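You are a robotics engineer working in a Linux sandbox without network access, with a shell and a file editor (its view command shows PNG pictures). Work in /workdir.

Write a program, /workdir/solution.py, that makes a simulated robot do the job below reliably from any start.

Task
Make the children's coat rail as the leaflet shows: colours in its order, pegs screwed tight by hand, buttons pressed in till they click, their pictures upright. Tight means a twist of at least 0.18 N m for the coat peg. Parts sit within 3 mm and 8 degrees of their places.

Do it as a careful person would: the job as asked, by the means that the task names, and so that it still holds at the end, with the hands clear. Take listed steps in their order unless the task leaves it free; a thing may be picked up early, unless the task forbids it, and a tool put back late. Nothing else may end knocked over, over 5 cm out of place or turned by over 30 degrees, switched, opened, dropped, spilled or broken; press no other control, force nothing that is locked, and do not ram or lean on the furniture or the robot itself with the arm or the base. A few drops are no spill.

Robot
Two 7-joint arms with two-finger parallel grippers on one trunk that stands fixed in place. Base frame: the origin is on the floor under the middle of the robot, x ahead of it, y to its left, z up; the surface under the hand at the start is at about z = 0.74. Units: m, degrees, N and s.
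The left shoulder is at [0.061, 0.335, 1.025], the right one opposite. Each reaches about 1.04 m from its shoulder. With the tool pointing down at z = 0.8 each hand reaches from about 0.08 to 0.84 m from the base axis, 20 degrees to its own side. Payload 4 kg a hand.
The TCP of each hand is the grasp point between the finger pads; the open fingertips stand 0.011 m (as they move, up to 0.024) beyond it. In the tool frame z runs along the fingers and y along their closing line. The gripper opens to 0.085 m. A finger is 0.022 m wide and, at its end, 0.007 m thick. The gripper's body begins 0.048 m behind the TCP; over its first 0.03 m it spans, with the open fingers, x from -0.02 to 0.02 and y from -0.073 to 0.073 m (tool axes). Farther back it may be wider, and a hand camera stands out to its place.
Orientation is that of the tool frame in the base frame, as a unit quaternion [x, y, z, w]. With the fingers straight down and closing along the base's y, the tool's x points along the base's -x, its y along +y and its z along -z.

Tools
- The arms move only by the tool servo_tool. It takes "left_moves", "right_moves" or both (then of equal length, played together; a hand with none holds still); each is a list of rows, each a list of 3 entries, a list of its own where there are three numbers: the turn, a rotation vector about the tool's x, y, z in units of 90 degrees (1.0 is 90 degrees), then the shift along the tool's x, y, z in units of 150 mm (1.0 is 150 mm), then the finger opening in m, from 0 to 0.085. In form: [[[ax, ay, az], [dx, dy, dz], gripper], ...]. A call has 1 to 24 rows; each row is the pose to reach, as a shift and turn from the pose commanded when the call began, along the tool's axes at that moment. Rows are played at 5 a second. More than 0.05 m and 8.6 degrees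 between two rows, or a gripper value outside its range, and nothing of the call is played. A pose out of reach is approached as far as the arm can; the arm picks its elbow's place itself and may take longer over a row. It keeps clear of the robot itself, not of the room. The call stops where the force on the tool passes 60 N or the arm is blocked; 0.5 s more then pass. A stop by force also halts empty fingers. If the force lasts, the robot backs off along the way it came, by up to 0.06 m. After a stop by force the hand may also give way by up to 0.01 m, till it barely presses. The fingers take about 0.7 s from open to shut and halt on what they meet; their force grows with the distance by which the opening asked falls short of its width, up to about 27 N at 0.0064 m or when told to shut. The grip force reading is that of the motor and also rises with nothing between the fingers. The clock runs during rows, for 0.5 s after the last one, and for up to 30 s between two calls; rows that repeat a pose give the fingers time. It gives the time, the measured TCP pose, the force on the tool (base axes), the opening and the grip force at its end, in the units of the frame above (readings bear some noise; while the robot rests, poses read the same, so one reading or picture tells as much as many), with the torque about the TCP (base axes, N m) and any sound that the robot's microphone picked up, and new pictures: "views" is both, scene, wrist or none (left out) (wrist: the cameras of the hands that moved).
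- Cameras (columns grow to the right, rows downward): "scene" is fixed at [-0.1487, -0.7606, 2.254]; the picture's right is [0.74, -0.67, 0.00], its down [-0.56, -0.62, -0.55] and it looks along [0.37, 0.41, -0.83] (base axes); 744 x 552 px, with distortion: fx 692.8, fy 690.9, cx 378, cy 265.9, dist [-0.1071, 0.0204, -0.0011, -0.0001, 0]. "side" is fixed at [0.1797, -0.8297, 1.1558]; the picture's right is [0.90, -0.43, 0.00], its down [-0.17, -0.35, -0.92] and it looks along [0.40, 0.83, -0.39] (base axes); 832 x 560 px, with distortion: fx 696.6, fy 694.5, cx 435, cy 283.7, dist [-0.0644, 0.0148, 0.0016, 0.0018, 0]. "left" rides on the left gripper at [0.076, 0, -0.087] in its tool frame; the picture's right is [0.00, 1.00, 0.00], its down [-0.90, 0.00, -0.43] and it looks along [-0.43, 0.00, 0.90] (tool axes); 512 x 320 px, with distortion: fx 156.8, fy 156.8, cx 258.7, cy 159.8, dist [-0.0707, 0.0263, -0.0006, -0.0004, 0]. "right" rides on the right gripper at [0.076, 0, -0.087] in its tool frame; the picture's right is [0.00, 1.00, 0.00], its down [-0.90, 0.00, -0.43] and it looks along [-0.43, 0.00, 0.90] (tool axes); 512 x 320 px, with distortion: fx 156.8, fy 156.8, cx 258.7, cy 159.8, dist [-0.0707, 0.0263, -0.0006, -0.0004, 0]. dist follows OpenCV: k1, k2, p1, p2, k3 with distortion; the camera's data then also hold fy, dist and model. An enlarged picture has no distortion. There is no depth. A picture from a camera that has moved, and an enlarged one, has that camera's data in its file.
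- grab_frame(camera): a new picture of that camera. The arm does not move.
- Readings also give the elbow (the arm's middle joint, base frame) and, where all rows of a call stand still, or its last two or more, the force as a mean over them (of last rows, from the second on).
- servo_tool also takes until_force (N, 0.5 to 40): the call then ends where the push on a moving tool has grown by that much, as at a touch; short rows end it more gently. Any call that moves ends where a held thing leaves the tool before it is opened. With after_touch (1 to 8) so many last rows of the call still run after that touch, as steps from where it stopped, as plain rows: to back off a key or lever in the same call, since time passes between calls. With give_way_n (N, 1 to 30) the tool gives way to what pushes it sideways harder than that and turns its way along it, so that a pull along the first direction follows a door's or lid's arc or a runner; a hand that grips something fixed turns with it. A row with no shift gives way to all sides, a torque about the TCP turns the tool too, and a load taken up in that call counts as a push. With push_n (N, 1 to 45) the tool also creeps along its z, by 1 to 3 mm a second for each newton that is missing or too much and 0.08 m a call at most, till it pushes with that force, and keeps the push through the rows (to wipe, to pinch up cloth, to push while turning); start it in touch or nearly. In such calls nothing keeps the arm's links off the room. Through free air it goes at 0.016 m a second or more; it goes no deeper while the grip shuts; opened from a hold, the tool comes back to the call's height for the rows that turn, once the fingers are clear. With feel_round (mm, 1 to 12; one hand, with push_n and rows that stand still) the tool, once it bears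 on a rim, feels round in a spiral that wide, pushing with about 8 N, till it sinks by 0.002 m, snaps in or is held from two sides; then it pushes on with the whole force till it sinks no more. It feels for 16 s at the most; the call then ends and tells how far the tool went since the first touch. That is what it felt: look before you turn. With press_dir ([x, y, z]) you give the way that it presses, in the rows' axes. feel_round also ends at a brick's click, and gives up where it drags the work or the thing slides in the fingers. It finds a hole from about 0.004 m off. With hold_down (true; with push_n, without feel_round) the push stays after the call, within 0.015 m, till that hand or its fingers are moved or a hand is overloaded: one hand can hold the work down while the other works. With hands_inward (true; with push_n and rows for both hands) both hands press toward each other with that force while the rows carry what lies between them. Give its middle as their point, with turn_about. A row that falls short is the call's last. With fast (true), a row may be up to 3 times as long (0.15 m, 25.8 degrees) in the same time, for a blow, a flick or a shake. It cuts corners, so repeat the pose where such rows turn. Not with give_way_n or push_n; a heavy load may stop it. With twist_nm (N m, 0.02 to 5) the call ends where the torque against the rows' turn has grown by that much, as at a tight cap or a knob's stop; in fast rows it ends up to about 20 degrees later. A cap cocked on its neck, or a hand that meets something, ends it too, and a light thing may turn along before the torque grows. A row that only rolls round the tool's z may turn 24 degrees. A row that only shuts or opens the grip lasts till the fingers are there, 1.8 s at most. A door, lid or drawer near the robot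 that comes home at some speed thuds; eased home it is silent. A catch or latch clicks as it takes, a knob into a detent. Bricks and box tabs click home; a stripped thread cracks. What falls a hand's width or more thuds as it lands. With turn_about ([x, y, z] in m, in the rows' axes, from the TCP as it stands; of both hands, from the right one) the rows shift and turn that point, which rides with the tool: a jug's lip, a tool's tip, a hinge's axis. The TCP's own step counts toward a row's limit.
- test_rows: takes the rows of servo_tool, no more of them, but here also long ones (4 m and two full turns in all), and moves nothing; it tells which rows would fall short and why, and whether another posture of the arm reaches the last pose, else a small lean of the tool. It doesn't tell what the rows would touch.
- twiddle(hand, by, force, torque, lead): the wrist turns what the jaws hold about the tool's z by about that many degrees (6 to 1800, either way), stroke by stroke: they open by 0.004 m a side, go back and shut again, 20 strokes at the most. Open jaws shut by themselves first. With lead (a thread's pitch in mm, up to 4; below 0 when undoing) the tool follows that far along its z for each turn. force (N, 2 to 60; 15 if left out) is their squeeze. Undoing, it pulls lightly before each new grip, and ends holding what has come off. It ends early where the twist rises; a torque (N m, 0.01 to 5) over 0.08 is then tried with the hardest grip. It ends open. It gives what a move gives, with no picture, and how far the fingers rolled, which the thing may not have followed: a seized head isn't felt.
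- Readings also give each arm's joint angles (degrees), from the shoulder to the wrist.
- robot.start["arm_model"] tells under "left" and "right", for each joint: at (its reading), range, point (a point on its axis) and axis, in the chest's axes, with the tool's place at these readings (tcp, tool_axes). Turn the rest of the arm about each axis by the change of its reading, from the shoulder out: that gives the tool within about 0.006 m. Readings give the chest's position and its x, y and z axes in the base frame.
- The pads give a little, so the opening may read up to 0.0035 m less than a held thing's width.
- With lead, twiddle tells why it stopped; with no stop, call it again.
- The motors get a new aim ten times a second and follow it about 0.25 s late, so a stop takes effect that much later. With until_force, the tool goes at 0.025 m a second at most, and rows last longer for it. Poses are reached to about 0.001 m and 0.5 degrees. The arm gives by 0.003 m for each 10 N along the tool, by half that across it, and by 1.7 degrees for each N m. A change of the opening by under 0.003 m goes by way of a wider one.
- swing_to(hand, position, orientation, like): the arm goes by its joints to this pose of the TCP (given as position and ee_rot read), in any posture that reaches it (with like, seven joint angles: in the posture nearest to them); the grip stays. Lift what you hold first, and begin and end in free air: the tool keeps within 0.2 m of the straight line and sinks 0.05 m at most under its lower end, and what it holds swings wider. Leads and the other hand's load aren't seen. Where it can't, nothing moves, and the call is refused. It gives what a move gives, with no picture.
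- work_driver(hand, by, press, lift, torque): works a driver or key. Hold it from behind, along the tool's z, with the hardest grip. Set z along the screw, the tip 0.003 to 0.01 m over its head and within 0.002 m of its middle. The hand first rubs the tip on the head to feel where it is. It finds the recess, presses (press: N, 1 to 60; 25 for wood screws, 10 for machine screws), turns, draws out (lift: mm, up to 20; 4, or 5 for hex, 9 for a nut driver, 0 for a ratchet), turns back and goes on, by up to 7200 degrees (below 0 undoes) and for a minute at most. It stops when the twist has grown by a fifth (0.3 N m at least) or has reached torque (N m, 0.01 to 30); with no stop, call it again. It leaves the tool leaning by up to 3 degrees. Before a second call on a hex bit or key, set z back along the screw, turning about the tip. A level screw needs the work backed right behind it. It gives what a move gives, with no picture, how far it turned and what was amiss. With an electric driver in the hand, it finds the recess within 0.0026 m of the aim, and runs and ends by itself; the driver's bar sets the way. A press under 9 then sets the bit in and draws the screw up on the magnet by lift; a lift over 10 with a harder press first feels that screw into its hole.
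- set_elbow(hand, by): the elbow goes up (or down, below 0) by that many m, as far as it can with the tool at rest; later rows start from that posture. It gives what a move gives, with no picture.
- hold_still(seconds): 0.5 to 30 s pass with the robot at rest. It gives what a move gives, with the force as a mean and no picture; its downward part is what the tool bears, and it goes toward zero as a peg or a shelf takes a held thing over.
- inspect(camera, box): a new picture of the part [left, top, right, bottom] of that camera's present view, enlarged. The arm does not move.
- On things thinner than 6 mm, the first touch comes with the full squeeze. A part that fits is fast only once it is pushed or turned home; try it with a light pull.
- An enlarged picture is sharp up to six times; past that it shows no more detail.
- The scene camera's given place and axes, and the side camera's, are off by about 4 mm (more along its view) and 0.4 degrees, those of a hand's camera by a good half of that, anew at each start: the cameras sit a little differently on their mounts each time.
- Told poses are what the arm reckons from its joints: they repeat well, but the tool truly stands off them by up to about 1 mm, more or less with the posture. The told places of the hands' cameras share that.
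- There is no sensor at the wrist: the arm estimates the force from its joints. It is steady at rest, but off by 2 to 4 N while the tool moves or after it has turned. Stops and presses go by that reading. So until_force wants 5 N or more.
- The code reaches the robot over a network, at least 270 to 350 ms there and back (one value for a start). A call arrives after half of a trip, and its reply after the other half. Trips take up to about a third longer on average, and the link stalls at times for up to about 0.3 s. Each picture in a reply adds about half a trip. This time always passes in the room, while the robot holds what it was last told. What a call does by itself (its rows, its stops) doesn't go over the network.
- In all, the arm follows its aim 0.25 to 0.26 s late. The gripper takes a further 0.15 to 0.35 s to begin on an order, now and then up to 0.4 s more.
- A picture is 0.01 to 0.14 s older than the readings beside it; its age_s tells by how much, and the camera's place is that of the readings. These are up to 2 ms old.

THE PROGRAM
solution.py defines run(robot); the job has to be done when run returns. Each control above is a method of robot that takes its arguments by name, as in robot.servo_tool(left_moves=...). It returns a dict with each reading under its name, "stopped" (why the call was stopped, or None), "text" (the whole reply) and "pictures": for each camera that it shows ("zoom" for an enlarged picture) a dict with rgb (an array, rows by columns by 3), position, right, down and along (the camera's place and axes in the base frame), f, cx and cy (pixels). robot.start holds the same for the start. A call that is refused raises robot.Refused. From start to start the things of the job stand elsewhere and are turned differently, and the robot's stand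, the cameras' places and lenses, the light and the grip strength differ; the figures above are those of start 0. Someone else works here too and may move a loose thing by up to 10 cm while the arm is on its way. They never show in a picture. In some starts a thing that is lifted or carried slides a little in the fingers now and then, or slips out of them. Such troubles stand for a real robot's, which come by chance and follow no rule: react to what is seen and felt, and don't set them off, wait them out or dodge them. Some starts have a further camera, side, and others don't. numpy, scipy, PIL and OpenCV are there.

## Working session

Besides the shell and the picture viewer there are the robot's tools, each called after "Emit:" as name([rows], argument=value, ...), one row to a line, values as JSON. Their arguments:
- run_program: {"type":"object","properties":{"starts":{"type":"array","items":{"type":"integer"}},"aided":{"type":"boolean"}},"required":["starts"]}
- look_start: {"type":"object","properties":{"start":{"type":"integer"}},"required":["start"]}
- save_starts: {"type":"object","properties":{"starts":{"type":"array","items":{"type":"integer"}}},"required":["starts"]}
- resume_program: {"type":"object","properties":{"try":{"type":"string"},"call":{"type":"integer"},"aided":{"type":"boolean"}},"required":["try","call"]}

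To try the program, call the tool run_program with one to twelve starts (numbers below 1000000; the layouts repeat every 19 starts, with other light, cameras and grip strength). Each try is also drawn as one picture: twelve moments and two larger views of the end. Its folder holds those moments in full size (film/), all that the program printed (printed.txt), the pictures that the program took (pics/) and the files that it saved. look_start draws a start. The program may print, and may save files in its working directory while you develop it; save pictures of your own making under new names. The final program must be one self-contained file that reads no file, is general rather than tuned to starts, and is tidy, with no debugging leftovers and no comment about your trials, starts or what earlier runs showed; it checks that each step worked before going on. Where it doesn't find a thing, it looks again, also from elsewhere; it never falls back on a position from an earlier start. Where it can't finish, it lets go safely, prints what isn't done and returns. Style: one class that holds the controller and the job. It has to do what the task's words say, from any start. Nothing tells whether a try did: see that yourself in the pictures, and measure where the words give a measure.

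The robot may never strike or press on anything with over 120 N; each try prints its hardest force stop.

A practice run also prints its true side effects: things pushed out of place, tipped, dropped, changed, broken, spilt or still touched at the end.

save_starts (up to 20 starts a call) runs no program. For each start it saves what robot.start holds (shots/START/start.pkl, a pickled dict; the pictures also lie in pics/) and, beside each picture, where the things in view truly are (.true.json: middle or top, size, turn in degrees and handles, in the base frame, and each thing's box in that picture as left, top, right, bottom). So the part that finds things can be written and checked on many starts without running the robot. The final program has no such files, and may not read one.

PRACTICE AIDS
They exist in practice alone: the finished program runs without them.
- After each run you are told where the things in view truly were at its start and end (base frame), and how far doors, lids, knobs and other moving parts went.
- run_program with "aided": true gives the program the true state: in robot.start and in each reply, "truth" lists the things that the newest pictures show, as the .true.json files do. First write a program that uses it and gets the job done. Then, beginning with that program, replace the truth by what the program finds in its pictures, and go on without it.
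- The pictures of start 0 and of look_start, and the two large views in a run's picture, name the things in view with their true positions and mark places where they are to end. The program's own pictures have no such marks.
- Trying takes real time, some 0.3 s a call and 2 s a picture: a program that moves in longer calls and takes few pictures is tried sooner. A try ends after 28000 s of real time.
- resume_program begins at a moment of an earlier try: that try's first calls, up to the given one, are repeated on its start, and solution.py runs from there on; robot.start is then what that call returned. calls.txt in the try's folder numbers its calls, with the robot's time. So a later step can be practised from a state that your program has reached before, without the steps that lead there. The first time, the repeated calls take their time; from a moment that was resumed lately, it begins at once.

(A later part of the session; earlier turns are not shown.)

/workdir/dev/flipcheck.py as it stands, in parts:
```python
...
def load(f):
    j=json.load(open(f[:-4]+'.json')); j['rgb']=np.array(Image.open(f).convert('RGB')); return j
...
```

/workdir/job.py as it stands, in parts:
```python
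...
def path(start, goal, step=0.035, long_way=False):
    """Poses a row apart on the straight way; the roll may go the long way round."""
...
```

Emit:
run_program(starts=[209,211,213,214,215,216,218,220,222,225,226,227])

```text
start 209: the program ran to its end; ended at 1535 s after 586 calls; force stops 0; side effects: none; picture: runs/023_start209/film.png
truly, at the start (base frame, m): red collar middle [0.582, 0.257, 0.754], turned 179.0 degrees; yellow collar middle [0.675, 0.232, 0.754], turned -102.0 degrees; green collar middle [0.732, 0.034, 0.754], turned -91.0 degrees; blue collar middle [0.663, 0.065, 0.754], turned -2.0 degrees; purple collar middle [0.678, 0.392, 0.752], turned -179.0 degrees; coat peg middle [0.736, 0.229, 0.779], turned 57.0 degrees; red heart button middle [0.615, -0.353, 0.759], turned 172.0 degrees; coat peg middle [0.664, 0.13, 0.779], turned 110.0 degrees; yellow mushroom button middle [0.428, -0.308, 0.749], turned -27.0 degrees; coat peg middle [0.661, -0.054, 0.779], turned 94.0 degrees; green tree button middle [0.593, -0.3, 0.759], turned -80.0 degrees; coat peg middle [0.734, -0.171, 0.779], turned -120.0 degrees; blue boat button middle [0.662, -0.281, 0.759], turned 125.0 degrees; coat peg middle [0.655, -0.215, 0.779], turned 12.0 degrees; purple house button middle [0.477, -0.434, 0.756], turned 5.0 degrees; peg board middle [0.563, -0.015, 0.765], turned -90.0 degrees
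truly, at the end (base frame, m): red collar middle [0.539, 0.161, 0.77], turned 135.0 degrees; yellow collar middle [0.539, 0.073, 0.77], turned -104.0 degrees; green collar middle [0.539, -0.014, 0.77], turned -16.0 degrees; blue collar middle [0.539, -0.102, 0.77], turned -31.0 degrees; purple collar middle [0.54, -0.19, 0.77], turned -150.0 degrees; coat peg middle [0.539, 0.161, 0.804], turned 73.0 degrees; red heart button middle [0.591, 0.161, 0.769], turned -91.0 degrees; coat peg middle [0.539, 0.073, 0.804], turned 100.0 degrees; yellow mushroom button middle [0.591, 0.073, 0.769], turned -91.0 degrees; coat peg middle [0.539, -0.015, 0.804], turned 82.0 degrees; green tree button middle [0.591, -0.015, 0.769], turned -90.0 degrees; coat peg middle [0.539, -0.103, 0.804], turned 180.0 degrees; blue boat button middle [0.591, -0.103, 0.769], turned -91.0 degrees; coat peg middle [0.539, -0.191, 0.804], turned 1.0 degrees; purple house button middle [0.591, -0.191, 0.769], turned -90.0 degrees
The rail is finished.

start 211: the program ran to its end; ended at 1571 s after 626 calls; force stops 0; side effects: none; picture: runs/023_start211/film.png
truly, at the start (base frame, m): red collar middle [0.723, 0.387, 0.754], turned 51.0 degrees; yellow collar middle [0.622, 0.381, 0.754], turned -127.0 degrees; green collar middle [0.417, 0.153, 0.744], turned -27.0 degrees; blue collar middle [0.681, 0.103, 0.754], turned -18.0 degrees; purple collar middle [0.632, 0.486, 0.744], turned 0.0 degrees; coat peg middle [0.752, 0.254, 0.779], turned -18.0 degrees; red heart button middle [0.644, -0.374, 0.755], turned 149.0 degrees; coat peg middle [0.742, 0.168, 0.779], turned -20.0 degrees; yellow mushroom button middle [0.535, -0.233, 0.759], turned 57.0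 degrees; coat peg middle [0.685, -0.073, 0.779], turned 127.0 degrees; green tree button middle [0.605, -0.24, 0.759], turned -99.0 degrees; coat peg middle [0.729, -0.126, 0.779], turned 14.0 degrees; blue boat button middle [0.765, -0.264, 0.756], turned 179.0 degrees; coat peg middle [0.786, -0.206, 0.769], turned 78.0 degrees; purple house button middle [0.572, -0.352, 0.759], turned 23.0 degrees; peg board middle [0.563, 0.035, 0.765], turned -90.0 degrees
truly, at the end (base frame, m): red collar middle [0.539, 0.211, 0.77], turned 51.0 degrees; yellow collar middle [0.539, 0.123, 0.77], turned -106.0 degrees; green collar middle [0.539, 0.035, 0.77], turned -13.0 degrees; blue collar middle [0.539, -0.053, 0.77], turned -33.0 degrees; purple collar middle [0.539, -0.141, 0.77], turned -14.0 degrees; coat peg middle [0.539, 0.211, 0.804], turned 19.0 degrees; red heart button middle [0.591, 0.211, 0.769], turned -91.0 degrees; coat peg middle [0.539, 0.123, 0.804], turned 14.0 degrees; yellow mushroom button middle [0.591, 0.123, 0.769], turned -91.0 degrees; coat peg middle [0.539, 0.035, 0.804], turned 112.0 degrees; green tree button middle [0.591, 0.035, 0.769], turned -91.0 degrees; coat peg middle [0.539, -0.053, 0.804], turned -47.0 degrees; blue boat button middle [0.591, -0.053, 0.769], turned -90.0 degrees; coat peg middle [0.54, -0.141, 0.804], turned 18.0 degrees; purple house button middle [0.592, -0.141, 0.769], turned -91.0 degrees
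The rail is finished.

start 213: the program ran to its end; ended at 1371 s after 525 calls; force stops 0; side effects: none; picture: runs/023_start213/film.png
truly, at the start (base frame, m): red collar middle [0.672, 0.138, 0.754], turned 162.0 degrees; yellow collar middle [0.643, 0.349, 0.754], turned 114.0 degrees; green collar middle [0.717, 0.369, 0.754], turned 65.0 degrees; blue collar middle [0.678, 0.009, 0.754], turned -154.0 degrees; purple collar middle [0.449, 0.251, 0.751], turned -135.0 degrees; coat peg middle [0.737, 0.254, 0.779], turned 75.0 degrees; red heart button middle [0.611, -0.413, 0.759], turned 53.0 degrees; coat peg middle [0.744, 0.083, 0.779], turned -163.0 degrees; yellow mushroom button middle [0.538, -0.34, 0.759], turned -161.0 degrees; coat peg middle [0.658, -0.097, 0.779], turned -31.0 degrees; green tree button middle [0.593, -0.3, 0.759], turned -80.0 degrees; coat peg middle [0.728, -0.165, 0.779], turned -74.0 degrees; blue boat button middle [0.718, -0.306, 0.759], turned -27.0 degrees; coat peg middle [0.692, -0.249, 0.779], turned -179.0 degrees; purple house button middle [0.528, -0.39, 0.759], turned 178.0 degrees; peg board middle [0.563, -0.015, 0.765], turned -90.0 degrees
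truly, at the end (base frame, m): red collar middle [0.539, 0.161, 0.77], turned 71.0 degrees; yellow collar middle [0.539, 0.074, 0.77], turned 86.0 degrees; green collar middle [0.539, -0.015, 0.77], turned 62.0 degrees; blue collar middle [0.54, -0.103, 0.77], turned -166.0 degrees; purple collar middle [0.54, -0.191, 0.77], turned -78.0 degrees; coat peg middle [0.54, 0.161, 0.804], turned 92.0 degrees; red heart button middle [0.592, 0.161, 0.769], turned -89.0 degrees; coat peg middle [0.54, 0.073, 0.804], turned -132.0 degrees; yellow mushroom button middle [0.592, 0.073, 0.769], turned -91.0 degrees; coat peg middle [0.54, -0.015, 0.804], turned -44.0 degrees; green tree button middle [0.592, -0.015, 0.769], turned -90.0 degrees; coat peg middle [0.54, -0.103, 0.804], turned -87.0 degrees; blue boat button middle [0.592, -0.103, 0.769], turned -89.0 degrees; coat peg middle [0.54, -0.191, 0.804], turned 167.0 degrees; purple house button middle [0.592, -0.191, 0.769], turned -91.0 degrees
The rail is finished.

start 214: the program ran to its end; ended at 1541 s after 586 calls; force stops 0; side effects: none; picture: runs/023_start214/film.png
truly, at the start (base frame, m): red collar middle [0.533, 0.363, 0.754], turned -65.0 degrees; yellow collar middle [0.741, 0.334, 0.754], turned -55.0 degrees; green collar middle [0.605, 0.395, 0.754], turned -5.0 degrees; blue collar middle [0.451, 0.468, 0.744], turned -108.0 degrees; purple collar middle [0.678, 0.434, 0.754], turned -136.0 degrees; coat peg middle [0.776, 0.241, 0.779], turned 0.0 degrees; red heart button middle [0.674, -0.344, 0.759], turned -148.0 degrees; coat peg middle [0.769, 0.19, 0.779], turned 56.0 degrees; yellow mushroom button middle [0.512, -0.191, 0.759], turned -142.0 degrees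; coat peg middle [0.704, -0.032, 0.779], turned -17.0 degrees; green tree button middle [0.643, -0.25, 0.759], turned -80.0 degrees; coat peg middle [0.728, -0.122, 0.779], turned 1.0 degrees; blue boat button middle [0.718, -0.25, 0.759], turned -50.0 degrees; coat peg middle [0.743, -0.175, 0.779], turned -90.0 degrees; purple house button middle [0.497, -0.27, 0.754], turned 165.0 degrees; peg board middle [0.613, 0.035, 0.765], turned -90.0 degrees
truly, at the end (base frame, m): red collar middle [0.59, 0.211, 0.77], turned -79.0 degrees; yellow collar middle [0.59, 0.123, 0.77], turned -75.0 degrees; green collar middle [0.589, 0.035, 0.77], turned 1.0 degrees; blue collar middle [0.589, -0.054, 0.77], turned -124.0 degrees; purple collar middle [0.589, -0.141, 0.77], turned -106.0 degrees; coat peg middle [0.59, 0.211, 0.804], turned -73.0 degrees; red heart button middle [0.642, 0.211, 0.769], turned -91.0 degrees; coat peg middle [0.59, 0.123, 0.804], turned 84.0 degrees; yellow mushroom button middle [0.642, 0.123, 0.769], turned -89.0 degrees; coat peg middle [0.59, 0.035, 0.804], turned -76.0 degrees; green tree button middle [0.642, 0.035, 0.769], turned -90.0 degrees; coat peg middle [0.589, -0.053, 0.804], turned -10.0 degrees; blue boat button middle [0.641, -0.053, 0.769], turned -90.0 degrees; coat peg middle [0.589, -0.141, 0.804], turned -135.0 degrees; purple house button middle [0.641, -0.141, 0.769], turned -88.0 degrees
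The rail is finished.

start 215: the program ran to its end; ended at 1470 s after 555 calls; force stops 0; side effects: none; picture: runs/023_start215/film.png
truly, at the start (base frame, m): red collar middle [0.742, 0.362, 0.754], turned -99.0 degrees; yellow collar middle [0.454, 0.468, 0.753], turned -168.0 degrees; green collar middle [0.616, 0.41, 0.754], turned 8.0 degrees; blue collar middle [0.683, 0.102, 0.754], turned -28.0 degrees; purple collar middle [0.611, 0.551, 0.744], turned 126.0 degrees; coat peg middle [0.743, 0.256, 0.779], turned -143.0 degrees; red heart button middle [0.655, -0.357, 0.749], turned -160.0 degrees; coat peg middle [0.75, 0.11, 0.779], turned 22.0 degrees; yellow mushroom button middle [0.517, -0.178, 0.759], turned -80.0 degrees; coat peg middle [0.751, -0.041, 0.779], turned -141.0 degrees; green tree button middle [0.597, -0.218, 0.759], turned 83.0 degrees; coat peg middle [0.677, -0.089, 0.779], turned 19.0 degrees; blue boat button middle [0.718, -0.266, 0.759], turned 104.0 degrees; coat peg middle [0.738, -0.152, 0.779], turned -40.0 degrees; purple house button middle [0.498, -0.335, 0.749], turned -145.0 degrees; peg board middle [0.563, 0.085, 0.765], turned -90.0 degrees
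truly, at the end (base frame, m): red collar middle [0.539, 0.261, 0.77], turned -88.0 degrees; yellow collar middle [0.539, 0.174, 0.77], turned -162.0 degrees; green collar middle [0.54, 0.085, 0.77], turned -8.0 degrees; blue collar middle [0.539, -0.003, 0.77], turned -44.0 degrees; purple collar middle [0.54, -0.091, 0.77], turned 111.0 degrees; coat peg middle [0.54, 0.261, 0.804], turned -123.0 degrees; red heart button middle [0.592, 0.261, 0.769], turned -90.0 degrees; coat peg middle [0.54, 0.173, 0.804], turned 56.0 degrees; yellow mushroom button middle [0.592, 0.173, 0.769], turned -89.0 degrees; coat peg middle [0.54, 0.085, 0.804], turned 160.0 degrees; green tree button middle [0.592, 0.085, 0.769], turned -91.0 degrees; coat peg middle [0.54, -0.003, 0.804], turned 6.0 degrees; blue boat button middle [0.592, -0.003, 0.769], turned -90.0 degrees; coat peg middle [0.54, -0.091, 0.804], turned -80.0 degrees; purple house button middle [0.592, -0.091, 0.769], turned -92.0 degrees; peg board middle [0.563, 0.085, 0.765], turned -90.0 degrees
The rail is finished.

start 216: the program ran to its end; ended at 1689 s after 721 calls; force stops 0; side effects: none; picture: runs/023_start216/film.png
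truly, at the start (base frame, m): red collar middle [0.677, 0.287, 0.754], turned 122.0 degrees; yellow collar middle [0.727, 0.078, 0.754], turned -150.0 degrees; green collar middle [0.409, 0.045, 0.744], turned 6.0 degrees; blue collar middle [0.476, 0.403, 0.754], turned 81.0 degrees; purple collar middle [0.757, 0.475, 0.744], turned 92.0 degrees; coat peg middle [0.746, 0.218, 0.779], turned 24.0 degrees; red heart button middle [0.633, -0.325, 0.759], turned -65.0 degrees; coat peg middle [0.656, 0.078, 0.779], turned 170.0 degrees; yellow mushroom button middle [0.518, -0.25, 0.759], turned -125.0 degrees; coat peg middle [0.665, 0.006, 0.779], turned 18.0 degrees; green tree button middle [0.593, -0.25, 0.759], turned -80.0 degrees; coat peg middle [0.653, -0.087, 0.779], turned 94.0 degrees; blue boat button middle [0.779, -0.223, 0.749], turned -119.0 degrees; coat peg middle [0.757, -0.115, 0.779], turned 62.0 degrees; purple house button middle [0.553, -0.325, 0.759], turned -110.0 degrees; peg board middle [0.563, 0.035, 0.765], turned -90.0 degrees
truly, at the end (base frame, m): red collar middle [0.539, 0.211, 0.77], turned 77.0 degrees; yellow collar middle [0.54, 0.122, 0.77], turned -119.0 degrees; green collar middle [0.539, 0.035, 0.77], turned 16.0 degrees; blue collar middle [0.539, -0.054, 0.77], turned 67.0 degrees; purple collar middle [0.54, -0.141, 0.77], turned 122.0 degrees; coat peg middle [0.54, 0.21, 0.804], turned 64.0 degrees; red heart button middle [0.592, 0.21, 0.769], turned -90.0 degrees; coat peg middle [0.54, 0.122, 0.804], turned 155.0 degrees; yellow mushroom button middle [0.592, 0.122, 0.769], turned -90.0 degrees; coat peg middle [0.539, 0.034, 0.804], turned 64.0 degrees; green tree button middle [0.591, 0.034, 0.769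], turned -91.0 degrees; coat peg middle [0.539, -0.054, 0.804], turned 88.0 degrees; blue boat button middle [0.591, -0.054, 0.769], turned -89.0 degrees; coat peg middle [0.539, -0.142, 0.804], turned -3.0 degrees; purple house button middle [0.591, -0.142, 0.769], turned -91.0 degrees
red place, button: it has slipped out of the fingers
green place, button: it is not where it was
purple place, button: it has slipped out of the fingers
The rail is finished.

start 218: the program ran to its end; ended at 1558 s after 608 calls; force stops 1, the hardest at 60 N; side effects: none; picture: runs/023_start218/film.png
truly, at the start (base frame, m): red collar middle [0.38, 0.169, 0.744], turned -112.0 degrees; yellow collar middle [0.51, 0.522, 0.744], turned 81.0 degrees; green collar middle [0.414, 0.04, 0.744], turned 130.0 degrees; blue collar middle [0.449, 0.304, 0.751], turned 11.0 degrees; purple collar middle [0.667, 0.473, 0.744], turned -88.0 degrees; coat peg middle [0.655, 0.236, 0.779], turned 133.0 degrees; red heart button middle [0.633, -0.325, 0.759], turned -65.0 degrees; coat peg middle [0.659, 0.102, 0.779], turned -43.0 degrees; yellow mushroom button middle [0.471, -0.259, 0.759], turned 165.0 degrees; coat peg middle [0.664, -0.005, 0.779], turned -67.0 degrees; green tree button middle [0.593, -0.25, 0.759], turned -80.0 degrees; coat peg middle [0.657, -0.085, 0.779], turned 114.0 degrees; blue boat button middle [0.741, -0.253, 0.759], turned 150.0 degrees; coat peg middle [0.671, -0.151, 0.779], turned -57.0 degrees; purple house button middle [0.561, -0.402, 0.749], turned -143.0 degrees; peg board middle [0.563, 0.035, 0.765], turned -90.0 degrees
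truly, at the end (base frame, m): red collar middle [0.539, 0.211, 0.77], turned -127.0 degrees; yellow collar middle [0.54, 0.122, 0.77], turned 66.0 degrees; green collar middle [0.539, 0.035, 0.77], turned 145.0 degrees; blue collar middle [0.539, -0.053, 0.77], turned 16.0 degrees; purple collar middle [0.54, -0.141, 0.77], turned -105.0 degrees; coat peg middle [0.54, 0.211, 0.804], turned 122.0 degrees; red heart button middle [0.592, 0.211, 0.769], turned -90.0 degrees; coat peg middle [0.54, 0.123, 0.804], turned -56.0 degrees; yellow mushroom button middle [0.592, 0.123, 0.769], turned -88.0 degrees; coat peg middle [0.54, 0.035, 0.804], turned 25.0 degrees; green tree button middle [0.592, 0.035, 0.769], turned -90.0 degrees; coat peg middle [0.539, -0.053, 0.804], turned 100.0 degrees; blue boat button middle [0.591, -0.053, 0.769], turned -90.0 degrees; coat peg middle [0.539, -0.141, 0.804], turned -72.0 degrees; purple house button middle [0.591, -0.141, 0.769], turned -90.0 degrees
blue place, collar: the fingers did not close on it
While recovering: the hand did not get through: stopped in row 3 (left hand): the held thing left the tool; the commanded pose is now the measured one
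blue place, collar: the fingers did not close on it
While recovering: the hand did not get through: stopped in row 3 (left hand): the held thing left the tool; the commanded pose is now the measured one
blue place, peg: it is not where it was
The rail is finished.

start 220: the program ran to its end; ended at 1525 s after 583 calls; force stops 0; side effects: none; picture: runs/023_start220/film.png
truly, at the start (base frame, m): red collar middle [0.523, 0.384, 0.754], turned 91.0 degrees; yellow collar middle [0.784, 0.415, 0.744], turned -124.0 degrees; green collar middle [0.504, 0.255, 0.753], turned -37.0 degrees; blue collar middle [0.514, 0.176, 0.754], turned 5.0 degrees; purple collar middle [0.471, 0.468, 0.744], turned -45.0 degrees; coat peg middle [0.708, 0.29, 0.779], turned 90.0 degrees; red heart button middle [0.683, -0.375, 0.759], turned -65.0 degrees; coat peg middle [0.771, 0.139, 0.779], turned -122.0 degrees; yellow mushroom button middle [0.524, -0.305, 0.759], turned -69.0 degrees; coat peg middle [0.727, -0.076, 0.779], turned 110.0 degrees; green tree button middle [0.658, -0.277, 0.759], turned -8.0 degrees; coat peg middle [0.792, -0.106, 0.779], turned -159.0 degrees; blue boat button middle [0.74, -0.283, 0.759], turned 8.0 degrees; coat peg middle [0.704, -0.225, 0.779], turned -77.0 degrees; purple house button middle [0.519, -0.365, 0.759], turned 107.0 degrees; peg board middle [0.613, -0.015, 0.765], turned -90.0 degrees
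truly, at the end (base frame, m): red collar middle [0.589, 0.161, 0.77], turned 76.0 degrees; yellow collar middle [0.589, 0.073, 0.77], turned -137.0 degrees; green collar middle [0.589, -0.015, 0.77], turned -18.0 degrees; blue collar middle [0.589, -0.103, 0.77], turned 6.0 degrees; purple collar middle [0.589, -0.192, 0.77], turned -30.0 degrees; coat peg middle [0.589, 0.161, 0.804], turned 80.0 degrees; red heart button middle [0.641, 0.161, 0.769], turned -90.0 degrees; coat peg middle [0.589, 0.073, 0.804], turned -93.0 degrees; yellow mushroom button middle [0.641, 0.073, 0.769], turned -89.0 degrees; coat peg middle [0.589, -0.015, 0.804], turned 55.0 degrees; green tree button middle [0.641, -0.015, 0.769], turned -90.0 degrees; coat peg middle [0.589, -0.103, 0.804], turned 146.0 degrees; blue boat button middle [0.641, -0.103, 0.769], turned -90.0 degrees; coat peg middle [0.589, -0.191, 0.804], turned -89.0 degrees; purple house button middle [0.641, -0.191, 0.769], turned -91.0 degrees
purple place, button: it is not where it was
The rail is finished.

start 222: the program ran to its end; ended at 1550 s after 588 calls; force stops 0; side effects: none; picture: runs/023_start222/film.png
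truly, at the start (base frame, m): red collar middle [0.525, 0.423, 0.754], turned 153.0 degrees; yellow collar middle [0.692, 0.498, 0.744], turned 3.0 degrees; green collar middle [0.453, 0.108, 0.744], turned 32.0 degrees; blue collar middle [0.686, 0.306, 0.754], turned -111.0 degrees; purple collar middle [0.595, 0.339, 0.754], turned -180.0 degrees; coat peg middle [0.783, 0.306, 0.779], turned -103.0 degrees; red heart button middle [0.687, -0.373, 0.755], turned 147.0 degrees; coat peg middle [0.721, 0.135, 0.779], turned 97.0 degrees; yellow mushroom button middle [0.54, -0.265, 0.759], turned -167.0 degrees; coat peg middle [0.77, -0.026, 0.779], turned -90.0 degrees; green tree button middle [0.643, -0.25, 0.759], turned -80.0 degrees; coat peg middle [0.798, -0.135, 0.779], turned 14.0 degrees; blue boat button middle [0.718, -0.25, 0.759], turned -50.0 degrees; coat peg middle [0.775, -0.212, 0.779], turned 123.0 degrees; purple house button middle [0.621, -0.307, 0.759], turned -4.0 degrees; peg board middle [0.613, 0.035, 0.765], turned -90.0 degrees
truly, at the end (base frame, m): red collar middle [0.589, 0.211, 0.77], turned 137.0 degrees; yellow collar middle [0.59, 0.123, 0.77], turned -12.0 degrees; green collar middle [0.589, 0.035, 0.77], turned 46.0 degrees; blue collar middle [0.589, -0.053, 0.77], turned -128.0 degrees; purple collar middle [0.589, -0.141, 0.77], turned -150.0 degrees; coat peg middle [0.589, 0.211, 0.804], turned -86.0 degrees; red heart button middle [0.641, 0.211, 0.769], turned -90.0 degrees; coat peg middle [0.589, 0.123, 0.804], turned 85.0 degrees; yellow mushroom button middle [0.641, 0.123, 0.769], turned -89.0 degrees; coat peg middle [0.589, 0.035, 0.804], turned -161.0 degrees; green tree button middle [0.641, 0.035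, 0.769], turned -90.0 degrees; coat peg middle [0.589, -0.053, 0.804], turned -44.0 degrees; blue boat button middle [0.641, -0.053, 0.769], turned -90.0 degrees; coat peg middle [0.589, -0.141, 0.804], turned 65.0 degrees; purple house button middle [0.641, -0.141, 0.769], turned -91.0 degrees
The rail is finished.

start 225: the program ran to its end; ended at 3188 s after 1963 calls; force stops 0; side effects: none; picture: runs/023_start225/film.png
truly, at the start (base frame, m): red collar middle [0.3, 0.207, 0.744], turned -68.0 degrees; yellow collar middle [0.629, 0.303, 0.754], turned -137.0 degrees; green collar middle [0.521, 0.336, 0.754], turned 101.0 degrees; blue collar middle [0.636, 0.399, 0.754], turned -154.0 degrees; purple collar middle [0.469, 0.417, 0.754], turned -30.0 degrees; coat peg middle [0.746, 0.238, 0.779], turned 125.0 degrees; red heart button middle [0.634, -0.386, 0.749], turned -52.0 degrees; coat peg middle [0.781, 0.159, 0.769], turned 83.0 degrees; yellow mushroom button middle [0.447, -0.228, 0.754], turned -13.0 degrees; coat peg middle [0.669, -0.034, 0.779], turned -120.0 degrees; green tree button middle [0.593, -0.25, 0.759], turned -80.0 degrees; coat peg middle [0.719, -0.106, 0.779], turned -11.0 degrees; blue boat button middle [0.694, -0.303, 0.759], turned 25.0 degrees; coat peg middle [0.663, -0.182, 0.779], turned -170.0 degrees; purple house button middle [0.559, -0.372, 0.756], turned 116.0 degrees; peg board middle [0.563, 0.035, 0.765], turned -90.0 degrees
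truly, at the end (base frame, m): red collar middle [0.393, 0.003, 0.779], turned -53.0 degrees; yellow collar middle [0.416, -0.082, 0.777], turned -137.0 degrees; green collar middle [0.439, -0.166, 0.775], turned 101.0 degrees; blue collar middle [0.463, -0.25, 0.773], turned -151.0 degrees; purple collar middle [0.487, -0.335, 0.771], turned -29.0 degrees; coat peg middle [0.393, 0.003, 0.813], turned -33.0 degrees; red heart button middle [0.443, 0.018, 0.778], turned -74.0 degrees; coat peg middle [0.337, 0.119, 0.779], turned 56.0 degrees; yellow mushroom button middle [0.466, -0.067, 0.776], turned -74.0 degrees; coat peg middle [0.589, -0.201, 0.779], turned -107.0 degrees; green tree button middle [0.49, -0.152, 0.774], turned -75.0 degrees; coat peg middle [0.655, -0.26, 0.779], turned 3.0 degrees; blue boat button middle [0.513, -0.237, 0.772], turned -75.0 degrees; coat peg middle [0.618, -0.347, 0.779], turned -156.0 degrees; purple house button middle [0.537, -0.321, 0.77], turned -76.0 degrees; peg board middle [0.462, -0.16, 0.77], turned -75.0 degrees
peg: cannot make out its place on the board
blue place, peg: cannot make out its place on the board
blue place, peg: cannot make out its place on the board
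blue place, peg: cannot make out its place on the board
blue place, peg: cannot make out its place on the board
blue place, peg: cannot make out its place on the board
blue place, peg: cannot make out its place on the board
purple place, peg: cannot make out its place on the board
purple place, peg: cannot make out its place on the board
purple place, peg: cannot make out its place on the board
purple place, peg: cannot make out its place on the board
purple place, peg: cannot make out its place on the board
purple place, peg: cannot make out its place on the board
red place, peg: cannot make out its place on the board
red place, peg: cannot make out its place on the board
red place, peg: cannot make out its place on the board
red place, peg: cannot make out its place on the board
red place, peg: cannot make out its place on the board
red place, peg: cannot make out its place on the board
yellow place, peg: cannot make out its place on the board
yellow place, peg: cannot make out its place on the board
yellow place, peg: cannot make out its place on the board
yellow place, peg: cannot make out its place on the board
yellow place, peg: cannot make out its place on the board
yellow place, peg: cannot make out its place on the board
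green place, peg: cannot make out its place on the board
green place, peg: cannot make out its place on the board
green place, peg: cannot make out its place on the board
green place, peg: cannot make out its place on the board
green place, peg: cannot make out its place on the board
green place, peg: cannot make out its place on the board
blue place, peg: cannot make out its place on the board
blue place, peg: cannot make out its place on the board
blue place, peg: cannot make out its place on the board
blue place, peg: cannot make out its place on the board
blue place, peg: cannot make out its place on the board
blue place, peg: cannot make out its place on the board
purple place, peg: cannot make out its place on the board
purple place, peg: cannot make out its place on the board
purple place, peg: cannot make out its place on the board
purple place, peg: cannot make out its place on the board
purple place, peg: cannot make out its place on the board
purple place, peg: cannot make out its place on the board
Not done (counted from the left): peg 1, peg 2, peg 3, peg 4, peg 5

start 226: the program ran to its end; ended at 1647 s after 645 calls; force stops 0; side effects: none; picture: runs/023_start226/film.png
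truly, at the start (base frame, m): red collar middle [0.57, 0.397, 0.751], turned -163.0 degrees; yellow collar middle [0.603, 0.257, 0.754], turned 172.0 degrees; green collar middle [0.672, 0.345, 0.754], turned -103.0 degrees; blue collar middle [0.387, 0.019, 0.744], turned -172.0 degrees; purple collar middle [0.453, 0.111, 0.752], turned 31.0 degrees; coat peg middle [0.649, 0.148, 0.779], turned 173.0 degrees; red heart button middle [0.633, -0.375, 0.759], turned -65.0 degrees; coat peg middle [0.752, 0.018, 0.779], turned 80.0 degrees; yellow mushroom button middle [0.463, -0.304, 0.759], turned 70.0 degrees; coat peg middle [0.712, -0.053, 0.779], turned -116.0 degrees; green tree button middle [0.611, -0.323, 0.759], turned -173.0 degrees; coat peg middle [0.731, -0.133, 0.779], turned 140.0 degrees; blue boat button middle [0.698, -0.344, 0.759], turned -113.0 degrees; coat peg middle [0.738, -0.216, 0.779], turned 121.0 degrees; purple house button middle [0.52, -0.377, 0.759], turned -94.0 degrees; peg board middle [0.563, -0.015, 0.765], turned -90.0 degrees
truly, at the end (base frame, m): red collar middle [0.539, 0.161, 0.77], turned -32.0 degrees; yellow collar middle [0.539, 0.073, 0.77], turned 141.0 degrees; green collar middle [0.54, -0.015, 0.77], turned -65.0 degrees; blue collar middle [0.539, -0.102, 0.77], turned -157.0 degrees; purple collar middle [0.539, -0.19, 0.77], turned 28.0 degrees; coat peg middle [0.539, 0.161, 0.804], turned 157.0 degrees; red heart button middle [0.591, 0.161, 0.769], turned -91.0 degrees; coat peg middle [0.539, 0.073, 0.804], turned 111.0 degrees; yellow mushroom button middle [0.591, 0.073, 0.769], turned -90.0 degrees; coat peg middle [0.539, -0.015, 0.804], turned 180.0 degrees; green tree button middle [0.591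, -0.015, 0.769], turned -90.0 degrees; coat peg middle [0.539, -0.103, 0.804], turned 81.0 degrees; blue boat button middle [0.591, -0.103, 0.769], turned -90.0 degrees; coat peg middle [0.539, -0.191, 0.804], turned 79.0 degrees; purple house button middle [0.591, -0.191, 0.769], turned -92.0 degrees
red place, button: it has slipped out of the fingers
While recovering: the hand did not get through: stopped in row 1 (right hand): the held thing left the tool; the commanded pose is now the measured one
red place, button: it has slipped out of the fingers
While recovering: the hand did not get through: stopped in row 1 (left hand): the held thing left the tool; the commanded pose is now the measured one
green place, collar: it is not where it was
The rail is finished.

start 227: the program ran to its end; ended at 1621 s after 624 calls; force stops 0; side effects: none; picture: runs/023_start227/film.png
truly, at the start (base frame, m): red collar middle [0.661, 0.425, 0.744], turned 127.0 degrees; yellow collar middle [0.789, -0.02, 0.754], turned 99.0 degrees; green collar middle [0.709, 0.255, 0.754], turned 128.0 degrees; blue collar middle [0.53, 0.229, 0.754], turned -69.0 degrees; purple collar middle [0.631, 0.312, 0.754], turned 122.0 degrees; coat peg middle [0.771, 0.153, 0.779], turned -22.0 degrees; red heart button middle [0.664, -0.426, 0.759], turned 104.0 degrees; coat peg middle [0.702, 0.077, 0.779], turned -1.0 degrees; yellow mushroom button middle [0.528, -0.363, 0.759], turned 41.0 degrees; coat peg middle [0.72, -0.111, 0.779], turned 97.0 degrees; green tree button middle [0.643, -0.35, 0.759], turned -80.0 degrees; coat peg middle [0.791, -0.176, 0.779], turned 48.0 degrees; blue boat button middle [0.77, -0.342, 0.759], turned 111.0 degrees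; coat peg middle [0.702, -0.264, 0.779], turned 161.0 degrees; purple house button middle [0.627, -0.492, 0.749], turned 84.0 degrees; peg board middle [0.613, -0.065, 0.765], turned -90.0 degrees
truly, at the end (base frame, m): red collar middle [0.589, 0.111, 0.77], turned 112.0 degrees; yellow collar middle [0.589, 0.023, 0.77], turned 71.0 degrees; green collar middle [0.589, -0.066, 0.77], turned 112.0 degrees; blue collar middle [0.589, -0.153, 0.77], turned -53.0 degrees; purple collar middle [0.589, -0.241, 0.77], turned 135.0 degrees; coat peg middle [0.589, 0.111, 0.804], turned 13.0 degrees; red heart button middle [0.641, 0.111, 0.769], turned -90.0 degrees; coat peg middle [0.589, 0.023, 0.804], turned -17.0 degrees; yellow mushroom button middle [0.641, 0.023, 0.769], turned -91.0 degrees; coat peg middle [0.589, -0.065, 0.804], turned 44.0 degrees; green tree button middle [0.641, -0.065, 0.769], turned -90.0 degrees; coat peg middle [0.589, -0.153, 0.804], turned -6.0 degrees; blue boat button middle [0.641, -0.153, 0.769], turned -90.0 degrees; coat peg middle [0.589, -0.241, 0.804], turned 156.0 degrees; purple house button middle [0.641, -0.241, 0.769], turned -89.0 degrees
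yellow place, button: it is not where it was
blue place, button: it has slipped out of the fingers
The rail is finished.
```

```bash
cd /workdir; head -12 runs/023_start225/printed.txt; ls runs/023_start225 | head; head -5 runs/023_start225/calls.txt; grep -n "twiddle" runs/023_start225/calls.txt | head; n=$(grep -n twiddle runs/023_start225/calls.txt | head -1 | cut -d: -f1); sed -n "$((n-12)),$((n+30))p" runs/023_start225/calls.txt | cut -c1-260
```

```text
red place, peg: the peg has left the fingers
red place, peg: cannot make out its place on the board
red place, peg: cannot make out its place on the board
red place, peg: cannot make out its place on the board
red place, peg: cannot make out its place on the board
red place, peg: cannot make out its place on the board
yellow place, peg: cannot make out its place on the board
yellow place, peg: cannot make out its place on the board
yellow place, peg: cannot make out its place on the board
yellow place, peg: cannot make out its place on the board
yellow place, peg: cannot make out its place on the board
yellow place, peg: cannot make out its place on the board
calls.txt
film
film.png
pics
printed.txt
solution.py
1 3.6 s swing_to
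2 8.0 s swing_to
3 11.4 s servo_tool
4 11.8 s inspect
5 17.3 s servo_tool
455:455 827.5 s twiddle
456:456 884.4 s twiddle
457:457 886.7 s twiddle
443 751.8 s servo_tool
444 753.9 s servo_tool
445 755.5 s servo_tool
446 755.8 s inspect
447 757.6 s servo_tool
448 760.2 s servo_tool
449 761.2 s servo_tool
450 761.5 s inspect
451 762.0 s inspect
452 764.1 s servo_tool
453 764.4 s inspect
454 767.0 s servo_tool
455 827.5 s twiddle
456 884.4 s twiddle
457 886.7 s twiddle
458 889.8 s servo_tool
459 890.1 s inspect
460 907.2 s inspect
461 907.8 s inspect
462 909.9 s servo_tool
463 910.2 s inspect
464 912.3 s set_elbow
465 914.8 s servo_tool
466 915.0 s inspect
467 915.9 s inspect
468 916.4 s inspect
469 916.9 s inspect
470 918.7 s servo_tool
471 919.0 s inspect
472 921.8 s servo_tool
473 923.8 s servo_tool
474 925.4 s servo_tool
475 925.7 s inspect
476 927.2 s servo_tool
477 928.2 s servo_tool
478 929.4 s servo_tool
479 929.7 s inspect
480 931.3 s servo_tool
481 933.9 s servo_tool
482 935.3 s servo_tool
483 935.6 s inspect
484 940.2 s servo_tool
485 941.6 s servo_tool
```

```bash
cd /workdir; grep -n -i "force\|stop\|left the tool" runs/023_start218/calls.txt | grep -v "until_force" | cut -c1-260 | head -20
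```

```text
(no output)
```

View /workdir/runs/023_start225/film.png

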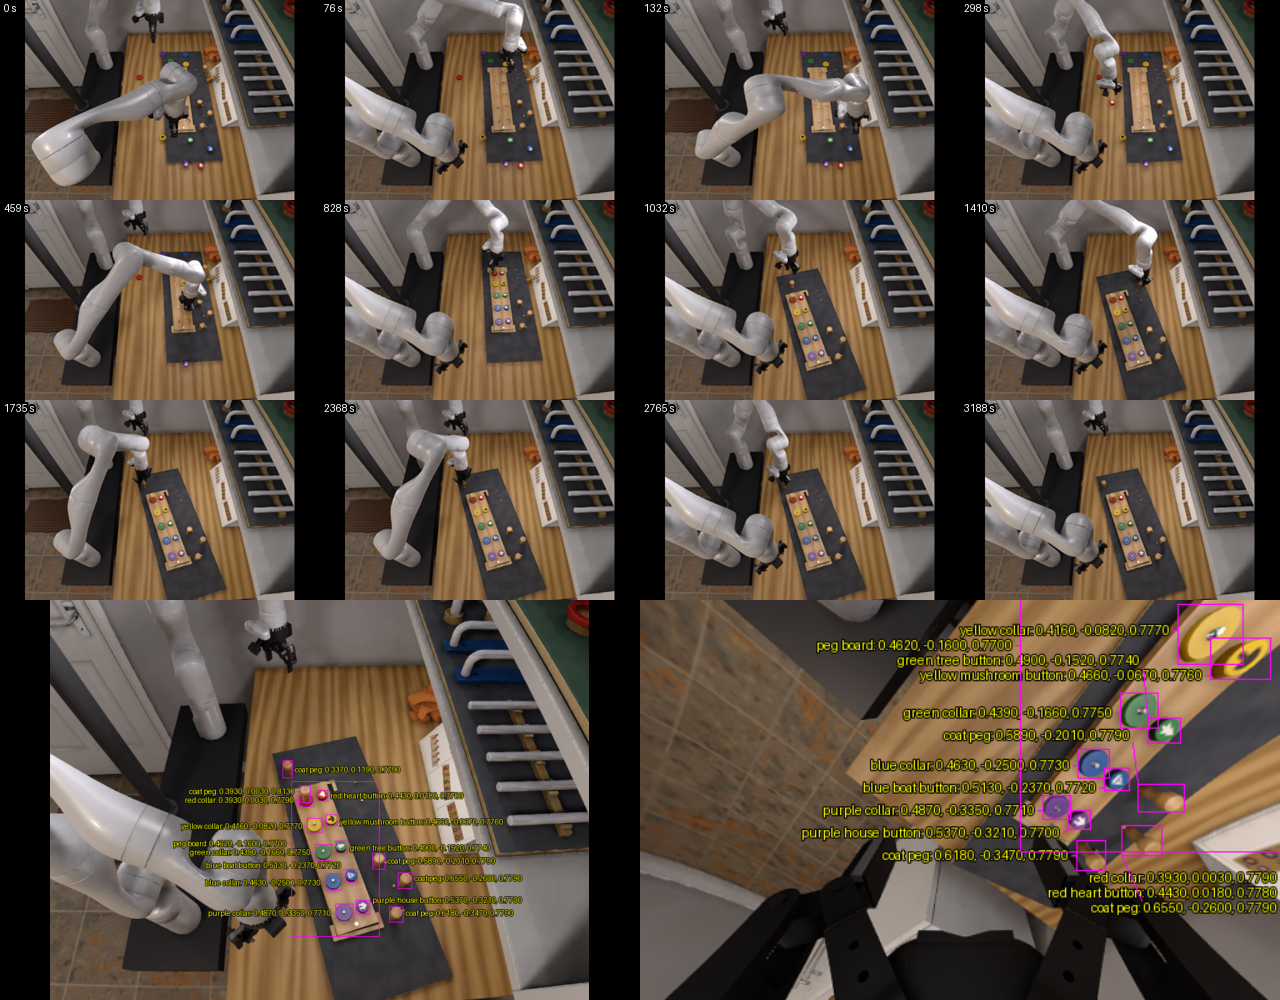

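```bash
cd /workdir; ls runs/023_start225/pics | grep -E "^(44[0-9]|45[0-9]|46[0-9]|47[0-9]|48[0-9]|49[0-9])_" | grep png | tr '\n' ' '; ls runs/023_start225/film; python3 - <<'E'
import cv2,glob,os,json,numpy as np
fs=[f for f in sorted(glob.glob('runs/023_start225/pics/*_zoom.png'),key=lambda f:int(os.path.basename(f).split('_')[0])) if 450<=int(os.path.basename(f).split('_')[0])<=500]
T=[]
for f in fs[:20]:
    im=cv2.resize(cv2.imread(f),(400,250)); n=os.path.basename(f).split('_')[0]; cv2.putText(im,n,(4,18),0,0.6,(255,0,255),2); T.append(im)
    j=json.load(open(f[:-4]+'.json')); print(n,np.round(j['position'],3),np.round(j['along'],2))
while len(T)%4: T.append(T[0]*0)
cv2.imwrite('/tmp/a.png',np.vstack([np.hstack(T[i:i+4]) for i in range(0,len(T),4)]))
E
grep -h "\* twiddle" runs/014_start*/log.txt runs/021_start*/log.txt | sed -E 's/^ *[0-9]+ +[0-9.]+ +\* twiddle //; s/ None .*//; s/[0-9.]+/N/g' | sort | uniq -c
```

```text
440_zoom.png 441_zoom.png 443_zoom.png 447_zoom.png 449_zoom.png 450_zoom.png 451_zoom.png 453_zoom.png 457_zoom.png 462_zoom.png 463_zoom.png 465_zoom.png 469_zoom.png 471_zoom.png 472_zoom.png 474_zoom.png 478_zoom.png 482_zoom.png 488_zoom.png 489_zoom.png 491_zoom.png 495_zoom.png 499_zoom.png 00_0s.png
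01_76s.png
02_132s.png
03_298s.png
04_459s.png
05_828s.png
06_1032s.png
07_1410s.png
08_1735s.png
09_2368s.png
10_2765s.png
11_3188s.png
450 [0.412 0.364 0.97 ] [ 0.3   0.31 -0.9 ]
451 [0.412 0.363 0.97 ] [ 0.3   0.31 -0.9 ]
453 [0.412 0.362 0.889] [ 0.3   0.31 -0.9 ]
457 [0.414 0.363 0.884] [ 0.3  0.3 -0.9]
462 [ 0.496 -0.163  0.909] [ 0.37  0.21 -0.9 ]
463 [ 0.496 -0.163  0.91 ] [ 0.37  0.21 -0.9 ]
465 [ 0.473 -0.177  0.893] [ 0.37  0.21 -0.9 ]
469 [ 0.474 -0.178  0.935] [ 0.37  0.22 -0.9 ]
471 [0.624 0.238 0.99 ] [ 0.61 -0.   -0.79]
472 [0.625 0.238 0.99 ] [ 0.61 -0.   -0.79]
474 [0.641 0.238 0.911] [ 0.61 -0.   -0.8 ]
478 [0.648 0.238 0.908] [ 0.61  0.01 -0.79]
482 [ 0.317 -0.068  0.9  ] [ 0.43  0.43 -0.8 ]
488 [ 0.331 -0.056  1.   ] [ 0.3   0.31 -0.9 ]
489 [ 0.331 -0.056  1.   ] [ 0.3   0.31 -0.9 ]
491 [ 0.33  -0.058  0.92 ] [ 0.3   0.31 -0.9 ]
495 [ 0.331 -0.056  0.916] [ 0.3  0.3 -0.9]
499 [0.504 0.178 0.952] [ 0.3   0.31 -0.9 ]
500 [0.504 0.178 0.952] [ 0.3   0.31 -0.9 ]
     83 
     83 he twist at the wrist rose to the torque asked for
```

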